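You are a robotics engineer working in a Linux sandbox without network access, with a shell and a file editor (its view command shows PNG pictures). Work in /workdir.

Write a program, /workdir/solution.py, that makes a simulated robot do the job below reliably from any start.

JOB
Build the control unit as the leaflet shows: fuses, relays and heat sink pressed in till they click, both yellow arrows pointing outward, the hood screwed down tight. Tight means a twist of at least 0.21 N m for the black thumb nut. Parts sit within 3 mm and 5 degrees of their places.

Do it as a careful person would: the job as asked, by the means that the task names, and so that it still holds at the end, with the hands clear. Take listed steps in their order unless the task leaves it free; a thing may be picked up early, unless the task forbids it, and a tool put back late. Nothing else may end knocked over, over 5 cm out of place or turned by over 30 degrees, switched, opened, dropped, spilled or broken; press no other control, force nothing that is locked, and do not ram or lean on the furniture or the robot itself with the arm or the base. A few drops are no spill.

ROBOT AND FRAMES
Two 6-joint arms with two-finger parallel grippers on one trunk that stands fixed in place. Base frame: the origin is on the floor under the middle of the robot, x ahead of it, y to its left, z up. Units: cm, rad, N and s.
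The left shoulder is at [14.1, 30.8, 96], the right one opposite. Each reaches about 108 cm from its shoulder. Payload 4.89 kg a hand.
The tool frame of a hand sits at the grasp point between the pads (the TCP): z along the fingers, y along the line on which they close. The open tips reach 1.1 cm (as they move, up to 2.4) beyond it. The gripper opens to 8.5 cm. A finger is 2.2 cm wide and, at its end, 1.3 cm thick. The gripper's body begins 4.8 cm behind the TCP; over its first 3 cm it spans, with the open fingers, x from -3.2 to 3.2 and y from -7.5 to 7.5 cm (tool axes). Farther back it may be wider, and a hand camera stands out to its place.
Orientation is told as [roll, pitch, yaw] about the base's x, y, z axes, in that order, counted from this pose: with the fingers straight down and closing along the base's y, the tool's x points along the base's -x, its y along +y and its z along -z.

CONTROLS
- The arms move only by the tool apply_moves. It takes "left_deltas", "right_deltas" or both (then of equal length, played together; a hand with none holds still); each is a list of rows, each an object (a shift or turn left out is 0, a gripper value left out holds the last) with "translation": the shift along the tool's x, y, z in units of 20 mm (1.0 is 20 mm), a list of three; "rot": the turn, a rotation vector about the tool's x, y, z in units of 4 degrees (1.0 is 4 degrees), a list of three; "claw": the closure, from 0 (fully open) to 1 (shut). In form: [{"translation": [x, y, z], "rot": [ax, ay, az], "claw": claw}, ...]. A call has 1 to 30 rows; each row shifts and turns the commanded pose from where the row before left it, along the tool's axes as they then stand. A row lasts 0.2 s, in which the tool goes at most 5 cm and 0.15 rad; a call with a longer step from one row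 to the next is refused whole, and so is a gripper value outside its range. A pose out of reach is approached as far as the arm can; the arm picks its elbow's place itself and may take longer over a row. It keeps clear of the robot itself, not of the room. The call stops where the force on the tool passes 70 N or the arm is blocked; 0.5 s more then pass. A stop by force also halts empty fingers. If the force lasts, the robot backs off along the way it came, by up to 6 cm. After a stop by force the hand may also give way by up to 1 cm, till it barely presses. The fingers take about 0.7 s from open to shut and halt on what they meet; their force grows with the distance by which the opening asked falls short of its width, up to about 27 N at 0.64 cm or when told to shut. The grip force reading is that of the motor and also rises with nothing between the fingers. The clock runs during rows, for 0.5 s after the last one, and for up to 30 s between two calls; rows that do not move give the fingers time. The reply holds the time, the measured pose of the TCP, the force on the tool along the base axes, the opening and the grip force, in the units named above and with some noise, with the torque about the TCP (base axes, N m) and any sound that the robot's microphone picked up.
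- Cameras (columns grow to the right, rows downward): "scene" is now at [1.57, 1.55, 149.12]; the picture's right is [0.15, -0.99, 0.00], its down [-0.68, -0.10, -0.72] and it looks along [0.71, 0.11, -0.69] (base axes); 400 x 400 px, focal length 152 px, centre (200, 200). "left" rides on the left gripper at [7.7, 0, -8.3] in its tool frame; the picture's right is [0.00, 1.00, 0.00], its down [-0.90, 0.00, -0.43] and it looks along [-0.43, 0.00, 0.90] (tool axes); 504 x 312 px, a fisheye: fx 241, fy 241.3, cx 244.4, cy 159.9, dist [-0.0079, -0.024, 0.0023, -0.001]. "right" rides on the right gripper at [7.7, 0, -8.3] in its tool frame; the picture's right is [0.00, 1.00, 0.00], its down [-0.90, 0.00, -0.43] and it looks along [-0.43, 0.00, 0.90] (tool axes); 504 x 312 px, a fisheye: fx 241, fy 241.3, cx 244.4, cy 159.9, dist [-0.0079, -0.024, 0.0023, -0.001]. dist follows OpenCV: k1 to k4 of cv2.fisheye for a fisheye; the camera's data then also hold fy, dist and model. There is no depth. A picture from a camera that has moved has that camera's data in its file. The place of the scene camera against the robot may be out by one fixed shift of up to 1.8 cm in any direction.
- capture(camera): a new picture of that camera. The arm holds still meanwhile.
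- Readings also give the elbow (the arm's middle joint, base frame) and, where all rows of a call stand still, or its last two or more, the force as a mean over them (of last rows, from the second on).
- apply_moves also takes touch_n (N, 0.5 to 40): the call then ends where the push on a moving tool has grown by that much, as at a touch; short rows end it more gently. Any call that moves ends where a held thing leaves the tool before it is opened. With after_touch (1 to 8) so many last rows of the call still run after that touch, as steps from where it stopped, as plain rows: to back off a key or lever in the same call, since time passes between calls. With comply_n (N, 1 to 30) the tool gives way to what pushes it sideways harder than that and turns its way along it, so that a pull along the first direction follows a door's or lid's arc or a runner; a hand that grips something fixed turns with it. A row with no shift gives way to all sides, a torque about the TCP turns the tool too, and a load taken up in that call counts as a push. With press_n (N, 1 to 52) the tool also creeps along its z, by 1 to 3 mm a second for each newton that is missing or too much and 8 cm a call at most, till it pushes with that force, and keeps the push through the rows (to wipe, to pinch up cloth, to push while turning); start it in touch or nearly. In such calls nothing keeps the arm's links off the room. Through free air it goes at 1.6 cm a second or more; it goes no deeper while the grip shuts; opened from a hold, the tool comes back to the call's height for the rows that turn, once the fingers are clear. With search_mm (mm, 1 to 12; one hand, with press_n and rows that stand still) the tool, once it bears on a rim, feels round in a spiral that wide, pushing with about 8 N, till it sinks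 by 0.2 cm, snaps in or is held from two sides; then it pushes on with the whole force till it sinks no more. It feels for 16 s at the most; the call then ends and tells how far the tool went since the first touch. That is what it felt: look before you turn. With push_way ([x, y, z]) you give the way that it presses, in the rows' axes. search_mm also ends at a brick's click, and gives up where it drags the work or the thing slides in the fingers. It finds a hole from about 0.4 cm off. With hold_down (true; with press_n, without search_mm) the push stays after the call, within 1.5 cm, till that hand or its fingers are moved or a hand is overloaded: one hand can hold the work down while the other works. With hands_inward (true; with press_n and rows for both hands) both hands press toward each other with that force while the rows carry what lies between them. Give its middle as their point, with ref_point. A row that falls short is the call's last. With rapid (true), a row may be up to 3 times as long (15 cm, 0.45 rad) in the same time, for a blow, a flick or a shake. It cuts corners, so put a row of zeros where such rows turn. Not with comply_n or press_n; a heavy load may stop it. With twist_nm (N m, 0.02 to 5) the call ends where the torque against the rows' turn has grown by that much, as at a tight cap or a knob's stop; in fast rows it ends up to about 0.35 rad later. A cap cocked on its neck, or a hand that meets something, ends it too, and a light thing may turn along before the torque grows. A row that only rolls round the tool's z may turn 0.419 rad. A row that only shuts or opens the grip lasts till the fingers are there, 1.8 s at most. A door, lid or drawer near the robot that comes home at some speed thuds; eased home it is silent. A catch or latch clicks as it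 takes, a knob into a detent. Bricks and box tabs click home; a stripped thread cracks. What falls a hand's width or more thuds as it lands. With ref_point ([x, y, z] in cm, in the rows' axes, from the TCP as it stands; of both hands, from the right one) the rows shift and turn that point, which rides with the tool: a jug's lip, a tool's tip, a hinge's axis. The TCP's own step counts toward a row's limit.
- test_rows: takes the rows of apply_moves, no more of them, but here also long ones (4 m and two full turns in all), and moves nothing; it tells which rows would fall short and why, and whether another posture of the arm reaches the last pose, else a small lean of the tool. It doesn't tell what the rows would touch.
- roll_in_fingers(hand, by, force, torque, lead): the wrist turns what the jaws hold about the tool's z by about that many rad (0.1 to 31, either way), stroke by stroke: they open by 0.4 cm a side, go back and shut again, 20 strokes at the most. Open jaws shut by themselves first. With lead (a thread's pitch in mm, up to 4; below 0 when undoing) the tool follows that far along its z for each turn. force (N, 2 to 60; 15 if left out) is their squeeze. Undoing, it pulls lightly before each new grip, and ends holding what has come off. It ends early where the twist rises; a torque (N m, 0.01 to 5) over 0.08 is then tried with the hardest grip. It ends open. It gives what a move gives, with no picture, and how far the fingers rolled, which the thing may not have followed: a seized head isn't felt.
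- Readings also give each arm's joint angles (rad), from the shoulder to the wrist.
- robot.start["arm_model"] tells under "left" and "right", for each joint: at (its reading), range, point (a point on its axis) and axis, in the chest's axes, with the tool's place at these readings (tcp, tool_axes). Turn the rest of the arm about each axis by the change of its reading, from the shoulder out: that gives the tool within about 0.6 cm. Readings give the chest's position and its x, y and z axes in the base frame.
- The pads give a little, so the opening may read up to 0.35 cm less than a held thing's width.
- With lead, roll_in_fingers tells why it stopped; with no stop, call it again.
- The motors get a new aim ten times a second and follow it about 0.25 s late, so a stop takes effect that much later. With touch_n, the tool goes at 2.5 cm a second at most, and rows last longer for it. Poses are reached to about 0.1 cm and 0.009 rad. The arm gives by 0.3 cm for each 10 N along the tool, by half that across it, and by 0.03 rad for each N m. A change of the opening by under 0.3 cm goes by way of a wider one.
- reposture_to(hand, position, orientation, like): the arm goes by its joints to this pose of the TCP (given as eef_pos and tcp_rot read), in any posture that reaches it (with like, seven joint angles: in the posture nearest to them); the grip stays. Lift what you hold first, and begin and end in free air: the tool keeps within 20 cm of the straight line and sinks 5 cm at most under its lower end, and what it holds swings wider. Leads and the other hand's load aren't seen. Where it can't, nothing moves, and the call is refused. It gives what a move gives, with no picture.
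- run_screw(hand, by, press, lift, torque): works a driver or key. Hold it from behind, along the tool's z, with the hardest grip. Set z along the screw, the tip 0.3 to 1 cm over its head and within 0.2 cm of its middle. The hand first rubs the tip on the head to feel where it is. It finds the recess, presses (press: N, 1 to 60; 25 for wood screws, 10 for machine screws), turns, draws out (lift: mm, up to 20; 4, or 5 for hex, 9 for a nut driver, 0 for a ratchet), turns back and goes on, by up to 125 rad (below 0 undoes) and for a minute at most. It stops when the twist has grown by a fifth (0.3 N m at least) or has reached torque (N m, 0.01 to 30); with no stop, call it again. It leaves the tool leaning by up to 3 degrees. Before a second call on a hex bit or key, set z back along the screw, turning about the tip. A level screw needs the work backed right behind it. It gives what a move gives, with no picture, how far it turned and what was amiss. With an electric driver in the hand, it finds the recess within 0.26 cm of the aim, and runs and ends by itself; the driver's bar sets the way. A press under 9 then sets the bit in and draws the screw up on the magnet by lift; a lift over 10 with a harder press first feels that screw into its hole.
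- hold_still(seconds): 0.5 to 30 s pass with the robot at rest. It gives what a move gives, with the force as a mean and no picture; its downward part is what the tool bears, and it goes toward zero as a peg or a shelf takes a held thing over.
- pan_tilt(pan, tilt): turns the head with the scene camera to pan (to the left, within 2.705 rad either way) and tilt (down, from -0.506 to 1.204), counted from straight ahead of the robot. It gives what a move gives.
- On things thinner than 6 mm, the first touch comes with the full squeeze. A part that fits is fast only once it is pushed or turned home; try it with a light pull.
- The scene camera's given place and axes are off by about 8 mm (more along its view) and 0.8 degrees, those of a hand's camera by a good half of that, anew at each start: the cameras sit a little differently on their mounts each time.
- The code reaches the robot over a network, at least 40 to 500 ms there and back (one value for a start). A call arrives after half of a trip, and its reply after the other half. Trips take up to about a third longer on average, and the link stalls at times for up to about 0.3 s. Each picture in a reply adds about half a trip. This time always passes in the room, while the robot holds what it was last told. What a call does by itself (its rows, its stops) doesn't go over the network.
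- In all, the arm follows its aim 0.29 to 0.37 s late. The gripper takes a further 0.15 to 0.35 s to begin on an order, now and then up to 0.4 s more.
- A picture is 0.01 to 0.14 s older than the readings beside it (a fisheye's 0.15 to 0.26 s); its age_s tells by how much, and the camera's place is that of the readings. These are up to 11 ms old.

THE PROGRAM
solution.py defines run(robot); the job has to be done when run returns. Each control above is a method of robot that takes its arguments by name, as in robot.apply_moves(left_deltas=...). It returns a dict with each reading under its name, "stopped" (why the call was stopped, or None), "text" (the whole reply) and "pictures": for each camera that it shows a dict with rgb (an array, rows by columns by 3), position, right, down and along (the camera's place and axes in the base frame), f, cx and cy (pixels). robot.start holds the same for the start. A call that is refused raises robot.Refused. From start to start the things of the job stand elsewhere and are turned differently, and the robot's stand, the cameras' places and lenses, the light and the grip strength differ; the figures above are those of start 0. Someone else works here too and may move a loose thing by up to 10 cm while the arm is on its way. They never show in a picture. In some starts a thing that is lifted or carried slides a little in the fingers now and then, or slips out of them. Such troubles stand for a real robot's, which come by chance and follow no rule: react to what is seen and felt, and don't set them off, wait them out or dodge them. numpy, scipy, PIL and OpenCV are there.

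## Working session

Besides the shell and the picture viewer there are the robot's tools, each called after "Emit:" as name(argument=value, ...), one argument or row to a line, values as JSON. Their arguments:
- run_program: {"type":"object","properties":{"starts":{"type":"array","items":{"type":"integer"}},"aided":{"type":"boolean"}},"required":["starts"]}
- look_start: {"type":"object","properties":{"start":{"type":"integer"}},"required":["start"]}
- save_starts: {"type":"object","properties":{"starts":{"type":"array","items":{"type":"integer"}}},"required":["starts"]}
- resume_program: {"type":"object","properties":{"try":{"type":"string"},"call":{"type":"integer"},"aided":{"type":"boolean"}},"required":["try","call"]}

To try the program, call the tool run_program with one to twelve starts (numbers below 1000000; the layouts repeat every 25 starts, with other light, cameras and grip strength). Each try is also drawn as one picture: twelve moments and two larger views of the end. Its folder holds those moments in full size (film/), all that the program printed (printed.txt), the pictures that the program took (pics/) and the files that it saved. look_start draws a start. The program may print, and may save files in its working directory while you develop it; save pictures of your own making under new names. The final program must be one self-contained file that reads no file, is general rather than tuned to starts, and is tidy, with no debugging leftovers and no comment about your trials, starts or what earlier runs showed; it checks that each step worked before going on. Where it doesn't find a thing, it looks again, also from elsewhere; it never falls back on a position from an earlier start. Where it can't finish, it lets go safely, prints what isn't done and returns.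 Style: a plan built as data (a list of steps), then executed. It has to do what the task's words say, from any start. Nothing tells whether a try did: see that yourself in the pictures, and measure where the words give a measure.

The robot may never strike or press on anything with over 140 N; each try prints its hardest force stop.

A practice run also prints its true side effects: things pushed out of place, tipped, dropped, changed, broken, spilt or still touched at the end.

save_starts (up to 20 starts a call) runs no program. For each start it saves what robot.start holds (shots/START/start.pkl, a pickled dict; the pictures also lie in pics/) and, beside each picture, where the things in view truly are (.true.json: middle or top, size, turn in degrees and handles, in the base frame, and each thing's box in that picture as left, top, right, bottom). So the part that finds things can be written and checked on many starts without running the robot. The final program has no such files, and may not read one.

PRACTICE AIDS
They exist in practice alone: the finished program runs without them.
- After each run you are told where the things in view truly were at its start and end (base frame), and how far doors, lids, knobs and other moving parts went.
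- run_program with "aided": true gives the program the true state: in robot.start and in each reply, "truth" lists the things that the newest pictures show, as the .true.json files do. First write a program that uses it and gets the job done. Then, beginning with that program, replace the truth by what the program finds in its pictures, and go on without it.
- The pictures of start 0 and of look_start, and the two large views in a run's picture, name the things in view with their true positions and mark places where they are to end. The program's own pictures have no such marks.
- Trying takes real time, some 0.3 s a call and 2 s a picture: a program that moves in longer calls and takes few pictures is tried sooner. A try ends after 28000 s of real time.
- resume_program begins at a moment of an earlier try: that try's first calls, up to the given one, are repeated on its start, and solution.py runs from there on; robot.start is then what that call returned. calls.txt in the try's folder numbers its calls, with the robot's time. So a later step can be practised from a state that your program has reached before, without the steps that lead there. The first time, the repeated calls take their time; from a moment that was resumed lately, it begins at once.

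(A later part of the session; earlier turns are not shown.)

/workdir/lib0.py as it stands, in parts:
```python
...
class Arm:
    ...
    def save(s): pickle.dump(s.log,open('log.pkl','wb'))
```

Emit:
run_program(
  starts=[179,180,181,182,183,184,185,186,187,188,189,190],
)

```text
start 179: the program ran to its end; ended at 1362 s after 486 calls; force stops 0; side effects: none; picture: runs/030_start179/film.png
truly, at the start (base frame, cm): control board middle [70.7, 56.1, 75.4], turned 57.0 degrees; white spacer middle [64.7, 39.4, 74.6], turned -47.0 degrees; white spacer middle [63.7, 6.2, 74.6], turned -142.0 degrees; cooling fan middle [86.8, 22.7, 76.5], turned 155.0 degrees; mains inlet middle [68.1, -8.1, 75.6], turned -46.0 degrees; clear hood middle [89.7, -6.7, 78.7], turned -51.0 degrees; cartridge fuse middle [86.5, 46.5, 75.3], turned -125.0 degrees; cartridge fuse middle [90.4, 43.8, 75.3], turned -125.0 degrees; plug-in relay middle [87.0, 54.1, 75.2], turned -103.0 degrees; plug-in relay middle [80.3, 67.5, 75.2], turned -172.0 degrees; heat sink middle [77.0, 73.1, 75.2], turned 12.0 degrees; black thumb nut middle [65.5, -2.2, 74.9], turned -26.0 degrees; black thumb nut middle [69.4, 6.2, 74.9], turned -78.0 degrees; steel chassis middle [74.7, 31.0, 77.9], turned -90.0 degrees; fuse rest middle [88.4, 45.2, 74.6], turned -125.0 degrees
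truly, at the end (base frame, cm): control board middle [74.7, 30.9, 77.3], turned -89.0 degrees; cooling fan middle [74.6, 40.8, 77.2], turned -89.0 degrees; mains inlet middle [74.7, 21.4, 76.3], turned -89.0 degrees; clear hood middle [74.6, 31.0, 79.4], turned 91.0 degrees; cartridge fuse middle [71.8, 27.3, 77.0], turned 91.0 degrees; cartridge fuse middle [74.3, 27.3, 77.0], turned 91.0 degrees; plug-in relay middle [76.7, 35.9, 77.3], turned -89.0 degrees; plug-in relay middle [72.7, 35.8, 77.3], turned -89.0 degrees; heat sink middle [77.7, 27.6, 77.3], turned -90.0 degrees; black thumb nut middle [70.2, 39.8, 81.4], turned -10.0 degrees; black thumb nut middle [79.2, 22.2, 81.4], turned -87.0 degrees; blue power relay middle [69.0, -56.6, 76.7], turned 180.0 degrees
The control unit is built.

start 180: the program ran to its end; ended at 1363 s after 463 calls; force stops 0; side effects: none; picture: runs/030_start180/film.png
truly, at the start (base frame, cm): control board middle [73.3, 54.6, 75.4], turned -167.0 degrees; white spacer middle [70.2, 3.0, 74.6], turned 164.0 degrees; white spacer middle [83.6, 47.4, 74.6], turned -149.0 degrees; cooling fan middle [70.5, -22.1, 76.5], turned -46.0 degrees; mains inlet middle [90.2, -15.6, 75.6], turned 91.0 degrees; clear hood middle [93.9, 3.2, 78.7], turned 86.0 degrees; cartridge fuse middle [87.8, 41.4, 75.3], turned -92.0 degrees; cartridge fuse middle [92.6, 41.2, 75.3], turned -92.0 degrees; plug-in relay middle [81.2, 40.5, 75.2], turned -88.0 degrees; plug-in relay middle [66.8, 43.3, 75.2], turned -99.0 degrees; heat sink middle [91.4, 55.0, 75.2], turned -2.0 degrees; black thumb nut middle [67.2, -12.8, 74.9], turned 35.0 degrees; black thumb nut middle [74.4, -0.1, 74.9], turned -78.0 degrees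; steel chassis middle [74.7, 21.0, 77.9], turned -90.0 degrees; fuse rest middle [90.1, 41.3, 74.6], turned -92.0 degrees
truly, at the end (base frame, cm): control board middle [74.7, 20.9, 77.3], turned -90.0 degrees; cooling fan middle [74.6, 30.8, 77.2], turned -90.0 degrees; mains inlet middle [74.6, 11.4, 76.3], turned -89.0 degrees; clear hood middle [74.7, 21.0, 79.4], turned 90.0 degrees; cartridge fuse middle [74.2, 17.3, 77.0], turned 90.0 degrees; cartridge fuse middle [71.7, 17.3, 77.0], turned 90.0 degrees; plug-in relay middle [76.7, 25.9, 77.3], turned 91.0 degrees; plug-in relay middle [72.7, 25.8, 77.3], turned 90.0 degrees; heat sink middle [77.6, 17.6, 77.3], turned -89.0 degrees; black thumb nut middle [79.1, 12.2, 81.4], turned 20.0 degrees; black thumb nut middle [70.2, 29.8, 81.4], turned -98.0 degrees; blue power relay middle [69.0, -66.6, 76.7], turned 180.0 degrees
The control unit is built.

start 181: the program ran to its end; ended at 1489 s after 543 calls; force stops 0; side effects: none; picture: runs/030_start181/film.png
truly, at the start (base frame, cm): control board middle [70.1, 45.0, 75.4], turned 93.0 degrees; white spacer middle [90.7, 49.4, 74.6], turned 24.0 degrees; white spacer middle [63.0, 24.9, 74.6], turned 130.0 degrees; white spacer middle [63.2, 12.1, 74.6], turned 164.0 degrees; cooling fan middle [86.0, 12.5, 76.5], turned -124.0 degrees; mains inlet middle [71.5, -23.3, 75.6], turned 47.0 degrees; clear hood middle [88.1, -19.8, 78.7], turned 107.0 degrees; cartridge fuse middle [83.0, 40.2, 75.3], turned -108.0 degrees; cartridge fuse middle [87.6, 38.7, 75.3], turned -108.0 degrees; plug-in relay middle [79.4, 52.3, 75.2], turned 2.0 degrees; heat sink middle [73.4, 58.8, 75.2], turned -34.0 degrees; black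 thumb nut middle [97.0, 12.3, 74.9], turned -90.0 degrees; black thumb nut middle [75.1, -5.6, 74.9], turned -147.0 degrees; steel chassis middle [74.7, 21.0, 77.9], turned -90.0 degrees
truly, at the end (base frame, cm): control board middle [74.7, 21.0, 77.3], turned -90.0 degrees; cooling fan middle [74.7, 30.8, 77.2], turned -90.0 degrees; mains inlet middle [74.6, 11.4, 76.3], turned -90.0 degrees; clear hood middle [74.7, 20.9, 79.4], turned 90.0 degrees; cartridge fuse middle [74.2, 17.4, 77.0], turned 90.0 degrees; cartridge fuse middle [71.7, 17.3, 77.0], turned 90.0 degrees; plug-in relay middle [72.7, 25.9, 77.3], turned -90.0 degrees; plug-in relay middle [76.7, 25.9, 77.3], turned 89.0 degrees; heat sink middle [77.6, 17.6, 77.3], turned -91.0 degrees; black thumb nut middle [70.3, 29.8, 81.4], turned -107.0 degrees; black thumb nut middle [79.0, 12.2, 81.4], turned -164.0 degrees; blue power relay middle [69.0, -66.6, 76.7], turned 180.0 degrees
The control unit is built.

start 182: the program ran to its end; ended at 1423 s after 518 calls; force stops 0; side effects: none; picture: runs/030_start182/film.png
truly, at the start (base frame, cm): control board middle [73.9, 45.8, 75.4], turned 48.0 degrees; white spacer middle [60.5, 37.8, 74.6], turned 14.0 degrees; white spacer middle [61.7, 17.5, 74.6], turned -36.0 degrees; cooling fan middle [66.5, -9.9, 76.5], turned 135.0 degrees; mains inlet middle [91.7, 22.8, 75.6], turned -56.0 degrees; clear hood middle [90.2, -12.3, 78.7], turned 170.0 degrees; cartridge fuse middle [88.7, 33.3, 75.3], turned -109.0 degrees; cartridge fuse middle [93.3, 31.7, 75.3], turned -109.0 degrees; plug-in relay middle [102.2, 50.2, 75.2], turned 142.0 degrees; plug-in relay middle [81.1, 62.4, 75.2], turned -89.0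 degrees; heat sink middle [91.3, 52.4, 75.2], turned 112.0 degrees; black thumb nut middle [67.0, -26.8, 74.9], turned -152.0 degrees; black thumb nut middle [66.3, 0.8, 74.9], turned -127.0 degrees; steel chassis middle [74.7, 21.0, 77.9], turned -90.0 degrees
truly, at the end (base frame, cm): control board middle [74.6, 21.0, 77.3], turned -90.0 degrees; cooling fan middle [74.5, 30.8, 77.2], turned -90.0 degrees; mains inlet middle [74.6, 11.4, 76.3], turned -90.0 degrees; clear hood middle [74.6, 20.9, 79.4], turned 90.0 degrees; cartridge fuse middle [74.1, 17.3, 77.0], turned 90.0 degrees; cartridge fuse middle [71.6, 17.3, 77.0], turned 90.0 degrees; plug-in relay middle [76.6, 25.9, 77.3], turned 90.0 degrees; plug-in relay middle [72.6, 25.9, 77.3], turned 90.0 degrees; heat sink middle [77.5, 17.6, 77.3], turned 90.0 degrees; black thumb nut middle [79.0, 12.2, 81.4], turned -151.0 degrees; black thumb nut middle [70.1, 29.8, 81.4], turned -130.0 degrees; blue power relay middle [69.0, -66.6, 76.7], turned 180.0 degrees
The control unit is built.

start 183: the program ran to its end; ended at 114 s after 43 calls; force stops 0; side effects: none; picture: runs/030_start183/film.png
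truly, at the start (base frame, cm): control board middle [75.8, 52.1, 75.4], turned 86.0 degrees; white spacer middle [70.4, 15.5, 74.6], turned 24.0 degrees; white spacer middle [75.4, 3.0, 74.6], turned -128.0 degrees; white spacer middle [64.4, 21.8, 74.6], turned -102.0 degrees; cooling fan middle [75.4, -13.2, 76.5], turned 22.0 degrees; mains inlet middle [65.3, -10.3, 75.6], turned 141.0 degrees; clear hood middle [94.3, -6.8, 78.7], turned 93.0 degrees; cartridge fuse middle [86.9, 48.0, 75.3], turned -97.0 degrees; cartridge fuse middle [91.6, 47.4, 75.3], turned -97.0 degrees; plug-in relay middle [79.5, 73.7, 75.2], turned 118.0 degrees; plug-in relay middle [95.6, 71.7, 75.2], turned -171.0 degrees; heat sink middle [70.8, 63.7, 75.2], turned 130.0 degrees; black thumb nut middle [93.0, 25.8, 74.9], turned -139.0 degrees; black thumb nut middle [73.0, 9.5, 74.9], turned -57.0 degrees; steel chassis middle [74.7, 31.0, 77.9], turned -90.0 degrees
truly, at the end (base frame, cm): control board middle [75.8, 52.1, 75.4], turned 86.0 degrees; white spacer middle [70.4, 15.5, 74.6], turned 24.0 degrees; white spacer middle [86.1, 20.3, 74.6], turned 45.0 degrees; white spacer middle [75.4, 3.0, 74.6], turned -128.0 degrees; white spacer middle [64.4, 21.8, 74.6], turned -102.0 degrees; cooling fan middle [75.4, -13.2, 76.5], turned 22.0 degrees; mains inlet middle [65.3, -10.3, 75.6], turned 141.0 degrees; clear hood middle [94.3, -6.8, 78.7], turned 93.0 degrees; cartridge fuse middle [86.9, 48.0, 75.3], turned -97.0 degrees; cartridge fuse middle [91.6, 47.4, 75.3], turned -97.0 degrees; plug-in relay middle [79.5, 73.7, 75.2], turned 118.0 degrees; plug-in relay middle [95.6, 71.7, 75.2], turned -171.0 degrees; heat sink middle [70.8, 63.7, 75.2], turned 130.0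 degrees; black thumb nut middle [93.0, 25.8, 74.9], turned -139.0 degrees; black thumb nut middle [73.0, 9.5, 74.9], turned -57.0 degrees; blue power relay middle [69.0, -56.6, 76.7], turned 180.0 degrees
Stopped: the pictures of the chassis do not agree.
Not fitted: spacer, spacer, spacer, spacer, board, fuse, fuse, sink, relay, relay, inlet, fan, hood, nut, nut.

start 184: the program ran to its end; ended at 1338 s after 464 calls; force stops 0; side effects: none; picture: runs/030_start184/film.png
truly, at the start (base frame, cm): control board middle [59.5, -14.8, 75.4], turned 130.0 degrees; white spacer middle [72.2, -16.9, 74.6], turned -103.0 degrees; white spacer middle [72.9, -38.8, 74.6], turned 43.0 degrees; white spacer middle [84.7, -52.2, 74.6], turned 21.0 degrees; cooling fan middle [100.7, -51.7, 76.5], turned 132.0 degrees; mains inlet middle [92.1, -42.3, 75.6], turned 152.0 degrees; clear hood middle [110.4, -35.6, 78.7], turned -38.0 degrees; plug-in relay middle [73.7, -3.3, 75.2], turned 90.0 degrees; plug-in relay middle [50.4, 1.0, 75.2], turned -145.0 degrees; heat sink middle [70.7, -7.7, 75.2], turned -22.0 degrees; black thumb nut middle [81.9, -46.6, 74.9], turned -117.0 degrees; black thumb nut middle [107.7, -59.2, 74.9], turned 68.0 degrees; steel chassis middle [80.4, -31.3, 77.9], turned -45.0 degrees; fuse rest middle [88.6, -10.2, 74.6], turned -41.0 degrees
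truly, at the end (base frame, cm): control board middle [80.4, -31.2, 77.3], turned -45.0 degrees; white spacer middle [87.5, -32.7, 75.3], turned 171.0 degrees; white spacer middle [79.0, -24.2, 75.3], turned -117.0 degrees; white spacer middle [73.3, -29.8, 75.3], turned 44.0 degrees; cooling fan middle [73.5, -24.4, 77.2], turned -45.0 degrees; mains inlet middle [87.1, -38.0, 76.3], turned -45.0 degrees; clear hood middle [80.4, -31.2, 79.4], turned -45.0 degrees; cartridge fuse middle [82.6, -34.1, 77.0], turned -45.0 degrees; cartridge fuse middle [80.9, -35.9, 76.9], turned -45.0 degrees; plug-in relay middle [75.6, -29.2, 77.3], turned 135.0 degrees; heat sink middle [84.9, -31.6, 77.3], turned -45.0 degrees; black thumb nut middle [71.0, -28.1, 81.4], turned 167.0 degrees
The control unit is built.

start 185: the program ran to its end; ended at 1392 s after 460 calls; force stops 0; side effects: none; picture: runs/030_start185/film.png
truly, at the start (base frame, cm): control board middle [56.0, -22.3, 75.4], turned 66.0 degrees; white spacer middle [67.4, -49.0, 74.6], turned -135.0 degrees; white spacer middle [80.0, -10.9, 74.6], turned 115.0 degrees; cooling fan middle [89.1, -64.7, 76.5], turned -16.0 degrees; mains inlet middle [94.7, -36.4, 75.6], turned 15.0 degrees; clear hood middle [103.8, -52.6, 78.7], turned 45.0 degrees; cartridge fuse middle [65.6, -12.6, 75.3], turned -46.0 degrees; cartridge fuse middle [69.1, -9.2, 75.3], turned -46.0 degrees; plug-in relay middle [86.9, -21.7, 75.2], turned -82.0 degrees; plug-in relay middle [60.4, -2.4, 75.2], turned 133.0 degrees; heat sink middle [70.2, 2.8, 75.2], turned 76.0 degrees; black thumb nut middle [83.0, -56.4, 74.9], turned 19.0 degrees; steel chassis middle [73.3, -38.4, 77.9], turned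 -45.0 degrees; fuse rest middle [67.3, -10.9, 74.6], turned -46.0 degrees
truly, at the end (base frame, cm): control board middle [73.3, -38.3, 77.3], turned -46.0 degrees; white spacer middle [74.6, -45.4, 75.3], turned -173.0 degrees; white spacer middle [66.1, -36.9, 75.3], turned -136.0 degrees; white spacer middle [71.9, -31.3, 75.3], turned 101.0 degrees; cooling fan middle [66.4, -31.4, 77.2], turned -46.0 degrees; mains inlet middle [79.9, -45.2, 76.3], turned -46.0 degrees; clear hood middle [73.3, -38.3, 79.4], turned -46.0 degrees; cartridge fuse middle [75.5, -41.3, 76.9], turned -46.0 degrees; cartridge fuse middle [73.6, -43.0, 77.0], turned -46.0 degrees; plug-in relay middle [71.3, -33.4, 77.3], turned -46.0 degrees; plug-in relay middle [68.4, -36.2, 77.3], turned 134.0 degrees; heat sink middle [77.7, -38.7, 77.3], turned -46.0 degrees; black thumb nut middle [63.9, -35.2, 81.4], turned -131.0 degrees
The control unit is built.

start 186: the program ran to its end; ended at 1196 s after 448 calls; force stops 0; side effects: none; picture: runs/030_start186/film.png
truly, at the start (base frame, cm): control board middle [49.2, -21.4, 75.4], turned -42.0 degrees; white spacer middle [54.9, -10.0, 74.6], turned 77.0 degrees; white spacer middle [76.5, -6.8, 74.6], turned 178.0 degrees; cooling fan middle [107.4, -63.7, 76.5], turned -90.0 degrees; mains inlet middle [93.3, -56.1, 75.6], turned 89.0 degrees; clear hood middle [108.2, -41.5, 78.7], turned 134.0 degrees; cartridge fuse middle [74.3, -20.4, 75.3], turned -44.0 degrees; plug-in relay middle [62.8, -10.5, 75.2], turned -88.0 degrees; plug-in relay middle [89.1, -21.0, 75.2], turned -31.0 degrees; heat sink middle [61.3, -25.3, 75.2], turned 37.0 degrees; black thumb nut middle [67.2, -46.6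, 74.9], turned 27.0 degrees; black thumb nut middle [91.5, -30.9, 74.9], turned 168.0 degrees; steel chassis middle [73.3, -38.4, 77.9], turned -45.0 degrees; fuse rest middle [76.0, -18.7, 74.6], turned -44.0 degrees
truly, at the end (base frame, cm): control board middle [73.3, -38.4, 77.3], turned -45.0 degrees; white spacer middle [66.2, -37.0, 75.3], turned 58.0 degrees; white spacer middle [71.9, -31.3, 75.3], turned 161.0 degrees; white spacer middle [80.3, -39.8, 75.3], turned 87.0 degrees; white spacer middle [74.6, -45.5, 75.3], turned 8.0 degrees; cooling fan middle [66.3, -31.4, 77.2], turned -45.0 degrees; mains inlet middle [80.0, -45.2, 76.3], turned -45.0 degrees; clear hood middle [73.3, -38.4, 79.4], turned 135.0 degrees; cartridge fuse middle [75.5, -41.3, 77.0], turned -45.0 degrees; cartridge fuse middle [73.7, -43.0, 77.0], turned -45.0 degrees; plug-in relay middle [68.4, -36.3, 77.3], turned 135.0 degrees; plug-in relay middle [71.3, -33.5, 77.3], turned -45.0 degrees; heat sink middle [77.8, -38.7, 77.3], turned -45.0 degrees; black thumb nut middle [63.9, -35.2, 81.4], turned -38.0 degrees; black thumb nut middle [82.6, -41.5, 81.4], turned 124.0 degrees
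The control unit is built.

start 187: the program ran to its end; ended at 1163 s after 400 calls; force stops 0; side effects: none; picture: runs/030_start187/film.png
truly, at the start (base frame, cm): control board middle [67.1, 48.7, 75.4], turned -109.0 degrees; white spacer middle [77.0, 58.6, 74.6], turned -81.0 degrees; white spacer middle [76.9, -4.0, 74.6], turned 158.0 degrees; cooling fan middle [65.6, 4.1, 76.5], turned -112.0 degrees; mains inlet middle [72.2, -12.8, 75.6], turned -179.0 degrees; clear hood middle [92.5, 0.2, 78.7], turned 78.0 degrees; cartridge fuse middle [87.0, 41.8, 75.3], turned -93.0 degrees; cartridge fuse middle [91.8, 41.5, 75.3], turned -93.0 degrees; plug-in relay middle [78.2, 52.1, 75.2], turned -164.0 degrees; plug-in relay middle [103.9, 40.6, 75.2], turned 48.0 degrees; heat sink middle [93.8, 50.8, 75.2], turned 151.0 degrees; black thumb nut middle [78.3, 1.3, 74.9], turned 21.0 degrees; black thumb nut middle [63.2, 26.3, 74.9], turned -172.0 degrees; steel chassis middle [74.7, 21.0, 77.9], turned -90.0 degrees
truly, at the end (base frame, cm): control board middle [74.7, 21.1, 77.3], turned -90.0 degrees; cooling fan middle [74.6, 30.8, 77.2], turned -90.0 degrees; mains inlet middle [74.6, 11.4, 76.3], turned -90.0 degrees; clear hood middle [74.6, 21.0, 79.4], turned -90.0 degrees; cartridge fuse middle [74.2, 17.5, 77.0], turned 90.0 degrees; cartridge fuse middle [71.7, 17.4, 77.0], turned 90.0 degrees; plug-in relay middle [76.7, 26.0, 77.3], turned 90.0 degrees; plug-in relay middle [72.7, 26.0, 77.3], turned -91.0 degrees; heat sink middle [77.6, 17.6, 77.3], turned 89.0 degrees; black thumb nut middle [79.0, 12.2, 81.4], turned -8.0 degrees; black thumb nut middle [70.2, 29.8, 81.4], turned 157.0 degrees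; blue power relay middle [69.0, -66.6, 76.7], turned 180.0 degrees
The control unit is built.

start 188: the program ran to its end; ended at 1253 s after 426 calls; force stops 0; side effects: none; picture: runs/030_start188/film.png
truly, at the start (base frame, cm): control board middle [72.6, 51.4, 75.4], turned 81.0 degrees; white spacer middle [94.3, 63.3, 74.6], turned -119.0 degrees; white spacer middle [81.4, 38.1, 74.6], turned 70.0 degrees; cooling fan middle [66.2, -15.7, 76.5], turned 132.0 degrees; mains inlet middle [82.4, 5.3, 75.6], turned 120.0 degrees; clear hood middle [82.8, -18.4, 78.7], turned 87.0 degrees; cartridge fuse middle [91.5, 41.8, 75.3], turned -95.0 degrees; cartridge fuse middle [96.3, 41.4, 75.3], turned -95.0 degrees; plug-in relay middle [84.1, 56.6, 75.2], turned -33.0 degrees; plug-in relay middle [88.3, 65.9, 75.2], turned -37.0 degrees; heat sink middle [91.7, 50.4, 75.2], turned -87.0 degrees; black thumb nut middle [72.9, 1.6, 74.9], turned -172.0 degrees; black thumb nut middle [72.5, -4.2, 74.9], turned -7.0 degrees; steel chassis middle [74.7, 21.0, 77.9], turned -90.0 degrees
truly, at the end (base frame, cm): control board middle [74.8, 21.0, 77.3], turned -90.0 degrees; cooling fan middle [74.8, 30.9, 77.2], turned -90.0 degrees; mains inlet middle [74.8, 11.5, 76.3], turned -90.0 degrees; clear hood middle [74.8, 21.2, 79.4], turned 90.0 degrees; cartridge fuse middle [74.3, 17.3, 77.0], turned 90.0 degrees; cartridge fuse middle [71.8, 17.3, 77.0], turned 90.0 degrees; plug-in relay middle [76.8, 25.9, 77.3], turned -91.0 degrees; plug-in relay middle [72.8, 25.9, 77.3], turned -90.0 degrees; heat sink middle [77.7, 17.6, 77.3], turned 90.0 degrees; black thumb nut middle [70.4, 29.9, 81.4], turned 171.0 degrees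; black thumb nut middle [79.1, 12.2, 81.4], turned -25.0 degrees; blue power relay middle [69.0, -66.6, 76.7], turned 180.0 degrees
The control unit is built.

start 189: the program ran to its end; ended at 1331 s after 440 calls; force stops 0; side effects: none; picture: runs/030_start189/film.png
truly, at the start (base frame, cm): control board middle [69.5, 5.0, 75.4], turned 10.0 degrees; white spacer middle [71.3, -49.8, 74.6], turned -60.0 degrees; white spacer middle [55.4, -23.0, 74.6], turned 26.0 degrees; white spacer middle [72.7, -13.2, 74.6], turned 155.0 degrees; cooling fan middle [76.2, -56.1, 76.5], turned -133.0 degrees; mains inlet middle [91.0, -67.6, 75.6], turned 124.0 degrees; clear hood middle [105.7, -46.4, 78.7], turned -52.0 degrees; cartridge fuse middle [62.1, -13.0, 75.3], turned -45.0 degrees; cartridge fuse middle [65.5, -9.5, 75.3], turned -45.0 degrees; plug-in relay middle [82.2, -15.9, 75.2], turned 142.0 degrees; plug-in relay middle [84.7, -30.5, 75.2], turned 5.0 degrees; heat sink middle [77.3, -24.1, 75.2], turned 73.0 degrees; black thumb nut middle [108.9, -67.1, 74.9], turned 49.0 degrees; black thumb nut middle [104.3, -63.6, 74.9], turned -124.0 degrees; fuse rest middle [63.7, -11.3, 74.6], turned -45.0 degrees; steel chassis middle [73.3, -38.4, 77.9], turned -45.0 degrees
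truly, at the end (base frame, cm): control board middle [73.4, -38.3, 77.3], turned -44.0 degrees; white spacer middle [66.3, -36.9, 75.3], turned -78.0 degrees; white spacer middle [71.9, -31.3, 75.3], turned 23.0 degrees; white spacer middle [74.9, -45.4, 75.3], turned -85.0 degrees; white spacer middle [80.4, -39.7, 75.3], turned 126.0 degrees; cooling fan middle [66.4, -31.4, 77.2], turned -44.0 degrees; clear hood middle [73.3, -38.3, 79.4], turned -44.0 degrees; cartridge fuse middle [75.7, -41.2, 77.0], turned -44.0 degrees; cartridge fuse middle [73.9, -43.0, 77.0], turned -44.0 degrees; plug-in relay middle [68.5, -36.3, 77.3], turned 136.0 degrees; plug-in relay middle [71.3, -33.4, 77.3], turned -44.0 degrees; heat sink middle [77.9, -38.6, 77.3], turned -44.0 degrees; black thumb nut middle [64.0, -35.3, 81.4], turned -122.0 degrees
The control unit is built.

start 190: the program ran to its end; ended at 1427 s after 497 calls; force stops 0; side effects: none; picture: runs/030_start190/film.png
truly, at the start (base frame, cm): control board middle [68.7, 44.6, 75.4], turned -93.0 degrees; white spacer middle [93.4, 52.2, 74.6], turned 141.0 degrees; white spacer middle [84.5, 52.6, 74.6], turned -176.0 degrees; white spacer middle [93.8, 35.5, 74.6], turned 43.0 degrees; cooling fan middle [72.9, -13.2, 76.5], turned -134.0 degrees; mains inlet middle [73.8, -26.7, 75.6], turned 134.0 degrees; clear hood middle [98.7, -7.6, 78.7], turned -116.0 degrees; cartridge fuse middle [88.9, 41.0, 75.3], turned -90.0 degrees; cartridge fuse middle [93.7, 41.0, 75.3], turned -90.0 degrees; plug-in relay middle [76.6, 56.4, 75.2], turned 137.0 degrees; plug-in relay middle [90.3, 62.3, 75.2], turned 91.0 degrees; heat sink middle [80.7, 46.4, 75.2], turned -179.0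 degrees; black thumb nut middle [71.8, -0.9, 74.9], turned -152.0 degrees; black thumb nut middle [76.8, -2.7, 74.9], turned -99.0 degrees; steel chassis middle [74.7, 21.0, 77.9], turned -90.0 degrees
truly, at the end (base frame, cm): control board middle [74.8, 21.0, 77.3], turned -90.0 degrees; cooling fan middle [74.6, 30.8, 77.2], turned -90.0 degrees; mains inlet middle [74.7, 11.5, 76.3], turned -90.0 degrees; clear hood middle [74.8, 21.1, 79.4], turned -89.0 degrees; cartridge fuse middle [74.3, 17.3, 77.0], turned 90.0 degrees; cartridge fuse middle [71.8, 17.4, 77.0], turned 90.0 degrees; plug-in relay middle [76.7, 25.9, 77.3], turned 90.0 degrees; plug-in relay middle [72.7, 25.9, 77.3], turned -90.0 degrees; heat sink middle [77.7, 17.6, 77.3], turned 90.0 degrees; black thumb nut middle [70.2, 29.8, 81.4], turned -143.0 degrees; black thumb nut middle [79.1, 12.2, 81.4], turned -116.0 degrees; blue power relay middle [69.0, -66.6, 76.7], turned 180.0 degrees
The control unit is built.
```

```bash
cd /workdir && cat runs/030_start183/printed.txt; cat runs/030_start183/calls.txt | cut -c1-200; ls runs/030_start183/pics | tr '\n' ' '; grep -n "do not agree" -B60 -A12 solution.py
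```

```text
Stopped: the pictures of the chassis do not agree.
Not fitted: spacer, spacer, spacer, spacer, board, fuse, fuse, sink, relay, relay, inlet, fan, hood, nut, nut.
1 1.6 s apply_moves
2 3.0 s apply_moves
3 8.1 s apply_moves
4 11.9 s apply_moves
5 12.3 s capture
6 15.6 s apply_moves
7 16.0 s capture
8 19.4 s apply_moves
9 19.9 s capture
10 23.1 s apply_moves
11 23.5 s capture
12 39.4 s apply_moves
13 39.8 s capture
14 42.9 s apply_moves
15 43.3 s capture
16 46.8 s apply_moves
17 47.2 s capture
18 51.6 s apply_moves
19 52.0 s capture
20 56.3 s apply_moves
21 56.7 s capture
22 61.0 s apply_moves
23 61.4 s capture
24 65.1 s apply_moves
25 65.5 s capture
26 73.1 s apply_moves
27 73.5 s capture
28 76.6 s apply_moves
29 77.0 s capture
30 80.4 s apply_moves
31 80.8 s capture
32 85.3 s apply_moves
33 85.7 s capture
34 90.0 s apply_moves
35 90.4 s capture
36 94.7 s apply_moves
37 95.1 s capture
38 98.7 s apply_moves
39 99.2 s capture
40 102.5 s apply_moves
41 104.1 s apply_moves
42 107.9 s apply_moves
43 113.8 s apply_moves
000_left.json 000_left.png 000_right.json 000_right.png 000_scene.json 000_scene.png 006_left.json 006_left.png 009_left.json 009_left.png 011_left.json 011_left.png 014_left.json 014_left.png 017_left.json 017_left.png 019_left.json 019_left.png 022_left.json 022_left.png 024_left.json 024_left.png 027_left.json 027_left.png 030_left.json 030_left.png 032_left.json 032_left.png 035_left.json 035_left.png 037_left.json 037_left.png 040_left.json 040_left.png 042_left.json 042_left.png 045_left.json 045_left.png 048_left.json 048_left.png 050_left.json 050_left.png 1454-
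1455-class Scout(Pilot):
1456-    """Finds the bench and the things on it."""
1457-
1458-    @property
1459-    def fitter(self):
1460-        """The arm that is nearest to the chassis."""
1461-        return self.arms[0]
1462-
1463-    @property
1464-    def clock(self):
1465-        return max(arm.reply["clock"] for arm in self.arms)
1466-
1467-    def face_bench(self):
1468-        picture, (pan, tilt) = self.robot.start["pictures"]["scene"], self.robot.start["head pan, tilt"]
1469-        for swing in (0, 0.4, -0.4, 0.9, -0.9):
1470-            if swing:
1471-                self.robot.pan_tilt(pan=pan + swing, tilt=tilt)
1472-                picture = self.robot.capture(camera="scene")["pictures"]["scene"]
1473-            bench = find_bench(picture)
1474-            if bench is not None:
1475-                return Scene(*bench)
1476-        raise Trouble("the bench is not in sight")
1477-
1478-    def overview(self, inward, swing):
1479-        """Pictures from high above, in a row along the bench."""
1480-        scene, views = self.scene, []
1481-        for along in np.array([-0.3, -0.1, 0.1, 0.3]) * scene.size[0]:
1482-            place = put(scene.bench, (along, inward - scene.size[1] / 2, HIGH - scene.bench[2, 3]))
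1483-            T = frame(place, hand_axes(heading(scene.bench) + np.pi / 2 + swing))
1484-            views.append(self.view_from(min(self.arms, key=lambda arm: arm.stretch(T) - 8 * (arm is self.busy)), [T]))
1485-        return list(filter(None, views))
1486-
1487-    def find_chassis(self):
1488-        """Measures the bench and finds the large things on it."""
1489-        scene = self.scene
1490-        for inward, swing in ((15, 0.0), (22, 0.5), (8, -0.5)):
1491-            views = self.overview(inward, swing)
1492-            if views:
1493-                scene.measure_bench(views)
1494-                if not scene.all("leaflet"):
1495-                    scene.find_leaflet(views)
1496-                scene.notice(views)
1497-            if scene.all("chassis") and scene.all("leaflet"):
1498-                break
1499-        if not scene.all("chassis"):
1500-            raise Trouble("the chassis is not in sight")
1501-        return scene.all("chassis")[0]
1502-
1503-    def survey(self):
1504-        """Finds the bench and the chassis, calibrates the cameras and takes stock of the parts."""
1505-        self.scene = self.face_bench()
1506-        for arm in self.arms:
1507-            arm.go(at_height(arm.pose, HIGH), rest=0)
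1508-        self.park(self.arms[1])
1509-        self.busy = self.arms[0]
1510-        chassis = self.find_chassis()
1511-        chassis.fitted = True
1512-        self.arms.sort(key=lambda arm: arm.stretch(frame(chassis.place, DOWN)))
1513-        if not any(self.calibrate(self.fitter, chassis) for _ in range(2)):
1514:            raise Trouble("the pictures of the chassis do not agree")
1515-        self.calibrate(self.arms[1], chassis)
1516-        self.search(STOCK, chassis.place, 25)
1517-
1518-    def calibrate(self, arm, chassis):
1519-        """Finds how the camera sits on its mount, from pictures of the chassis taken all round it; tells whether they agree."""
1520-        scene, outward, start = self.scene, arm.outward(chassis.place), chassis.pose
1521-        views = [self.view_from(arm, [viewpoint(chassis.place, distance + more, outward + swing, turn((0, 0, outward))[:2, :2] @ lean)
1522-                                      for more in (0, 4, 8)]) for swing, lean, distance in CALIBRATION]
1523-        views, others = list(filter(None, views)), scene.near(chassis, 30)
1524-        if len(views) < 3:
1525-            return False
1526-        spread = [0.6] * 3 + [0.01] * 3 + ([1.5, 1.5, 0.5, 0.05] if arm is self.fitter else [0.3, 0.3, 0, 0.01])
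```

View /workdir/runs/030_start183/film.png

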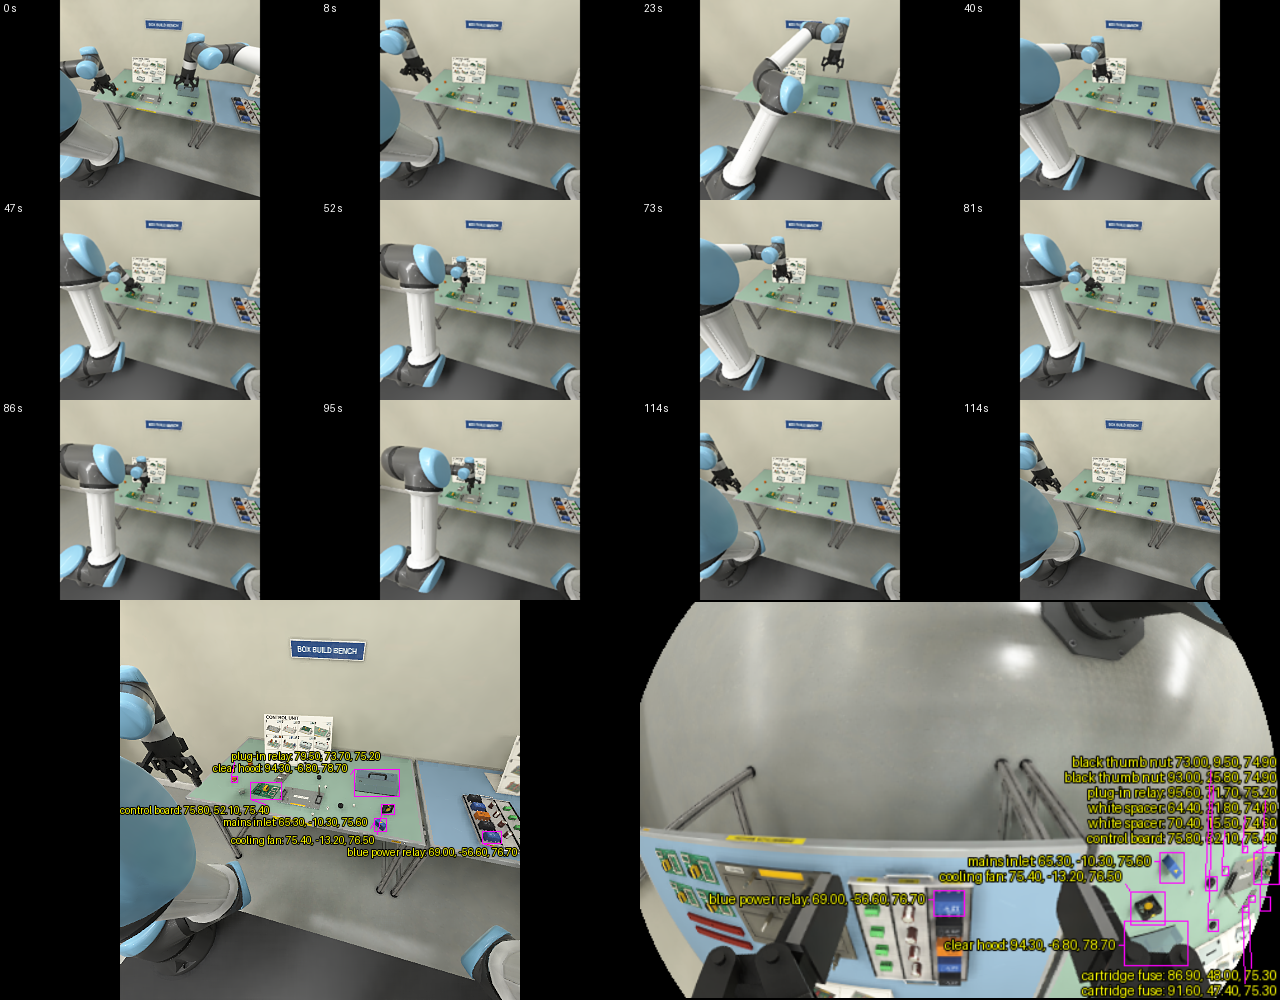

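```bash
cd /workdir && sed -n 1518,1560p solution.py; ls src; ls *.py; cat runs/030_start183/pics/017_left.json; grep -n "^class \|^def \|    def " solution.py | head -220
```

```text
    def calibrate(self, arm, chassis):
        """Finds how the camera sits on its mount, from pictures of the chassis taken all round it; tells whether they agree."""
        scene, outward, start = self.scene, arm.outward(chassis.place), chassis.pose
        views = [self.view_from(arm, [viewpoint(chassis.place, distance + more, outward + swing, turn((0, 0, outward))[:2, :2] @ lean)
                                      for more in (0, 4, 8)]) for swing, lean, distance in CALIBRATION]
        views, others = list(filter(None, views)), scene.near(chassis, 30)
        if len(views) < 3:
            return False
        spread = [0.6] * 3 + [0.01] * 3 + ([1.5, 1.5, 0.5, 0.05] if arm is self.fitter else [0.3, 0.3, 0, 0.01])
        x = solve(chassis.shape, views, lambda x, view: (start @ flat(*x[6:]), view.given @ nudge(x[:6])), spread, others, COARSE)
        arm.lens, pose = nudge(x[:6]), start @ flat(*x[6:])
        arm.calibrated = match(chassis.shape, pose, views, others) > 0.35
        if arm.calibrated:
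            if arm is self.fitter:
                scene.set_level(pose[2, 3])
                chassis.pose = pose
            scene.notice(views)
        return arm.calibrated

    def sweep(self, spots, centre, distance, swing=0.0):
        """Yields close pictures, outward from centre, till all these spots have been shown."""
        target = centre
        while len(spots):
            spot = spots[(np.linalg.norm(spots - centre, axis=1) + 0.7 * np.linalg.norm(spots - target, axis=1)).argmin()]
            apart = np.linalg.norm(spots - spot, axis=1)
            target = spots[apart < 11].mean(0)
            view = self.look_at(target, distance, swing)
            spots = spots[apart > 6]
            if view:
                yield view
                spots = spots[~self.scene.shown(spots, view, distance + 4)]

    def search(self, kinds, *sweep):
        """Looks over the free parts of the mat till all things of these kinds are known."""
        scene = self.scene
        views = self.sweep(scene.spots(["leaflet", *SIGNS]), *sweep)
        while any(scene.lacks(kind) for kind in kinds) and (view := next(views, None)):
            scene.notice([view])

    def look_round(self, place, distance, swing=0.0):
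        """Pictures of a place from three sides, without the edges of the known things."""
        views = []
        for aside in (0, 1.5, -1.5):
a_geom.py
b_shape.py
c_parts.py
d_vision.py
e_arm.py
f_scene.py
g_plan.py
h_pilot.py
i_scout.py
j_builder.py
ba0.py
bias.py
build.py
cl.py
dev.py
dl.py
dr.py
ds.py
ed.py
eng0.py
err.py
exp1.py
ins.py
lib0.py
lib1.py
m1.py
m2.py
m3.py
m4.py
m5.py
mont.py
p1.py
p2.py
p3.py
p4.py
p5.py
pv.py
show.py
slides.py
solution.py
t1.py
t10.py
t11.py
t12.py
t13.py
t14.py
t15.py
t16.py
t17.py
t18.py
t19.py
t2.py
t20.py
t21.py
t22.py
t23.py
t24.py
t28.py
t3.py
t4.py
t5.py
t6.py
t7.py
t8.py
t9.py
tab.py
tl.py
{"position": [55.71, 31.18, 111.91], "right": [-0.0472, 0.9989, 0.0018], "down": [0.9008, 0.0418, 0.4323], "along": [0.4318, 0.022, -0.9017], "f": 241.0, "cx": 244.4, "cy": 159.9, "fy": 241.3, "dist": [-0.0079, -0.024, 0.0023, -0.001], "model": "fisheye", "age_s": 0.239}23:def turn(vector):
28:def frame(position=(0, 0, 0), rotation=None):
36:def flat(x, y, z, yaw=0.0):
41:def raised(T, height):
45:def at_height(T, z):
49:def backed_off(T, height):
55:def turned(T, angles):
60:def nudge(six):
64:def put(T, points):
68:def wrap(angle, period=2 * np.pi):
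72:def heading(T):
76:def slant(T):
81:def unit(angle):
85:def hand_axes(yaw, lean=(0.0, 0.0)):
90:def yaw_and_lean(R):
97:def pose_error(T, goal):
105:class Shape:
110:    def __init__(self, gap=0.15):
118:    def _edge(self, points, tangents):
123:    def _spread(self, length):
128:    def line(self, a, b):
133:    def outline(self, *corners):
138:    def rect(self, x, y, size_x, size_y, z):
141:    def circle(self, middle, radius, axis=2):
147:    def solid(self, normals, offsets):
153:    def _fill(self, low, high):
163:    def block(self, x, y, size_x, size_y, bottom, top):
168:    def box(self, x, y, size_x, size_y, bottom, top):
173:    def rod(self, foot, radius, length, axis=2, rims=(0, 1)):
185:    def moved(self, T):
194:    def edges(self, eye):
207:    def _heights(self, points):
210:    def hides(self, points, eye, grow=-0.01):
219:    def distance(self, points):
229:def fingertip(opening):
235:def finger_shape(millimetres):
248:def hand_balls(millimetres):
267:def socket(shape, place, size_x, size_y, bottom, top, wall=0.3):
277:def chassis_shape():
289:def board_shape():
305:def fuse_shape():
310:def sink_shape():
319:def relay_shape():
326:def arrowed_box(size_x, size_y, height, tail, point):
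330:def hood_shape():
341:def leaflet_shape():
382:def tipped(kind, lie):
392:def shape_of(kind, lie):
396:def period_of(kind, lie):
402:class Thing:
403:    def __init__(self, kind, pose, lie=UPRIGHT):
411:    def place(self):
414:    def at(self, pose):
417:    def covers(self, point, margin=0.3):
427:def camera_frame(picture):
432:def sample(image, uv):
436:def doubled(normals):
441:class View:
444:    def __init__(self, arm, picture):
455:    def camera(self):
458:    def _stretch(self, angle):
461:    def project(self, points, camera=None):
467:    def rays(self, uv):
474:    def on_level(self, uv, z):
478:    def scale(self, point):
482:    def inside(self, uv):
485:    def hidden(self, points, others=(), grow=0.15):
498:    def grid(self, step):
502:    def enlarge(self, mask):
506:    def directions(self):
514:    def blurred(self):
518:    def edges(self):
521:    def edge_offsets(self, uv, normals, reach):
536:def visible_edges(shape, pose, view, others=(), spacing=0.0):
553:def scan(shape, poses, views, reach, others=(), grain=1):
577:def match(shape, pose, views, others=()):
581:def conviction(shape, pose, views, others=()):
599:def solve(shape, views, model, spread, others, reaches):
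627:def refine(shape, pose, views, spread, others=(), reaches=FINE):
634:class Trouble(Exception):
638:class Hopeless(Trouble):
645:class Arm:
648:    def __init__(self, robot, side):
668:    def note(self, reply):
677:    def listen(self, reply):
682:    def load_pose(self):
686:    def holding(self):
690:    def clicked(self):
693:    def posture(self, T):
702:    def roll(self, T):
707:    def stretch(self, T):
710:    def spare_reach(self, T):
715:    def drawn_in(self, T, least=0.0):
723:    def balls(self, T, opening, loaded=False):
731:    def snagged(self, T):
734:    def outward(self, place):
738:    def between(self, start, goal, step, angle=0.13):
748:    def play(self, rows, **options):
759:    def move(self, *goals, step=4.0, rest=2, **options):
769:    def go(self, *goals, **options):
775:    def correct(self, pose, goal):
783:    def grip(self, opening):
786:    def press(self, force):
790:    def ease_off(self, height):
796:    def screw(self, angle):
801:    def look(self):
839:def tint_of(image):
845:def patches(mask, close=3):
851:def rectangle_of(points, z):
858:def find_bench(picture):
879:def silhouette(view, thing, grow=0):
886:def arrow_way(view, thing):
900:class Scene:
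903:    def __init__(self, bench, size):
909:    def all(self, kind):
912:    def loose(self, kind):
915:    def lacks(self, kind):
918:    def surest(self, kind):
923:    def forget(self, thing):
927:    def near(self, thing, distance=25):
930:    def inside_bench(self, points):
934:    def before_wall(self, points):
938:    def clearance(self, balls, ignore=()):
950:    def spots(self, covers):
957:    def deck(self, point, margin=0.0):
962:    def decks(self, point):
965:    def shown(self, points, view, distance):
971:    def set_level(self, level):
976:    def colours(self, view):
1016:    def measure_bench(self, views):
1028:    def find_leaflet(self, views):
1037:    def locate(self, thing, views, reach, swing, others, grain=1):
1043:    def track(self, thing, views, reach, swing=0.0, others=None):
1052:    def shift_unit(self, change):
1057:    def share_in_view(self, thing, view, others):
1061:    def resting_height(self, kind, place):
1067:    def review(self, thing, view, others):
1083:    def discover(self, kind, view, larger):
1109:    def add(self, thing, larger):
1118:    def notice(self, views, kinds=SIGNS):
1131:    def wipe_known(self, view):
1144:    def borne(self, thing):
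1151:    def guesses(self, kind, views, place, reach, lift, others):
1169:    def arrow_shown(self, thing, view, others):
1178:    def best_guess(self, kind, views, place, reach, propped):
1189:    def hinted(self, kind, view, place):
1198:    def ledges(self, point, reach):
1203:    def blots(self, kind, view):
1218:    def strays(self, kind, views, places, reach, propped):
1284:def handling(kind, lie):
1291:def headroom(thing):
1296:def symmetries(period):
1300:def drawback(grasp):
1306:def tool_at(tips, yaw, lean, width):
1313:def grasps(kind, lie, cramped):
1333:def rightings(kind, lie):
1350:def viewpoint(target, distance, yaw, lean=(0, 0)):
1356:class Pilot:
1359:    def __init__(self, robot):
1365:    def gap(self, arm, T):
1369:    def usable(self, arm, T):
1372:    def passable(self, arm, start, goal, margin):
1376:    def clear_height(self, arm, T):
1381:    def route(self, arm, goal, step):
1398:    def travel(self, arm, goal, opening=None):
1410:    def park(self, arm):
1417:    def view_from(self, arm, poses):
1429:    def look_at(self, target, distance, swing=0.0, arms=None):
1431:        def poses(arm):
1435:        def shortfall(arm):
1451:def viewing_distance(kind):
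1455:class Scout(Pilot):
1459:    def fitter(self):
1464:    def clock(self):
1467:    def face_bench(self):
1478:    def overview(self, inward, swing):
1487:    def find_chassis(self):
1503:    def survey(self):
1518:    def calibrate(self, arm, chassis):
1537:    def sweep(self, spots, centre, distance, swing=0.0):
1550:    def search(self, kinds, *sweep):
1557:    def look_round(self, place, distance, swing=0.0):
1564:    def examine(self, kind, strays, examined):
1576:    def search_around(self, kind, centre, reach, swing):
1585:    def search_mat(self, kind, centre, swing):
1594:    def searches(self, kind, near):
1605:    def find(self, kind, near):
1631:class Builder(Scout):
1634:    def seat_of(self, step):
1637:    def above_seat(self, arm, step):
1642:    def comfort(self, arm, thing, pose, grasp, slack):
1653:    def best_turn(self, arm, thing, step, grasp):
1658:    def best_grasp(self, arm, thing, options, slack, least, step=None):
1672:    def onward_grasp(self, arm, thing, step, slack):
1679:    def choose(self, thing, step):
1694:    def take(self, step):
1713:    def pick(self, arm, thing, grasp, slack):
1741:    def check_hold(self, arm, view):
1754:    def free_spot(self, arm, step):
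1771:    def put_down(self, arm, step):
1777:    def release(self, arm, pose, slack):
1787:    def follow_unit(self, step, view):
1801:    def align(self, arm, step, spin):
1813:    def push_home(self, arm, step):
1826:    def shift_endways(self, arm, step, start):
1835:    def insert(self, arm, step):
1858:    def thumb(self, arm, thing):
1871:    def screw_down(self, arm, step):
1890:    def fit(self, arm, step):
1902:    def inspect(self, arm, step, thing):
1922:    def free_hand(self, step):
1941:    def carry_out(self, step):
1953:    def withdraw(self, step):
1965:def run(robot):
```

```bash
cd /workdir && python - <<'E'
from PIL import Image
import glob
fs=sorted(glob.glob('runs/030_start183/pics/0*_left.png'))[1:13]
W=Image.new('RGB',(504*3,312*4))
for i,f in enumerate(fs): W.paste(Image.open(f),(504*(i%3),312*(i//3)))
W.save('/tmp/m183.png'); print(fs)
E
```

```text
['runs/030_start183/pics/006_left.png', 'runs/030_start183/pics/009_left.png', 'runs/030_start183/pics/011_left.png', 'runs/030_start183/pics/014_left.png', 'runs/030_start183/pics/017_left.png', 'runs/030_start183/pics/019_left.png', 'runs/030_start183/pics/022_left.png', 'runs/030_start183/pics/024_left.png', 'runs/030_start183/pics/027_left.png', 'runs/030_start183/pics/030_left.png', 'runs/030_start183/pics/032_left.png', 'runs/030_start183/pics/035_left.png']
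```

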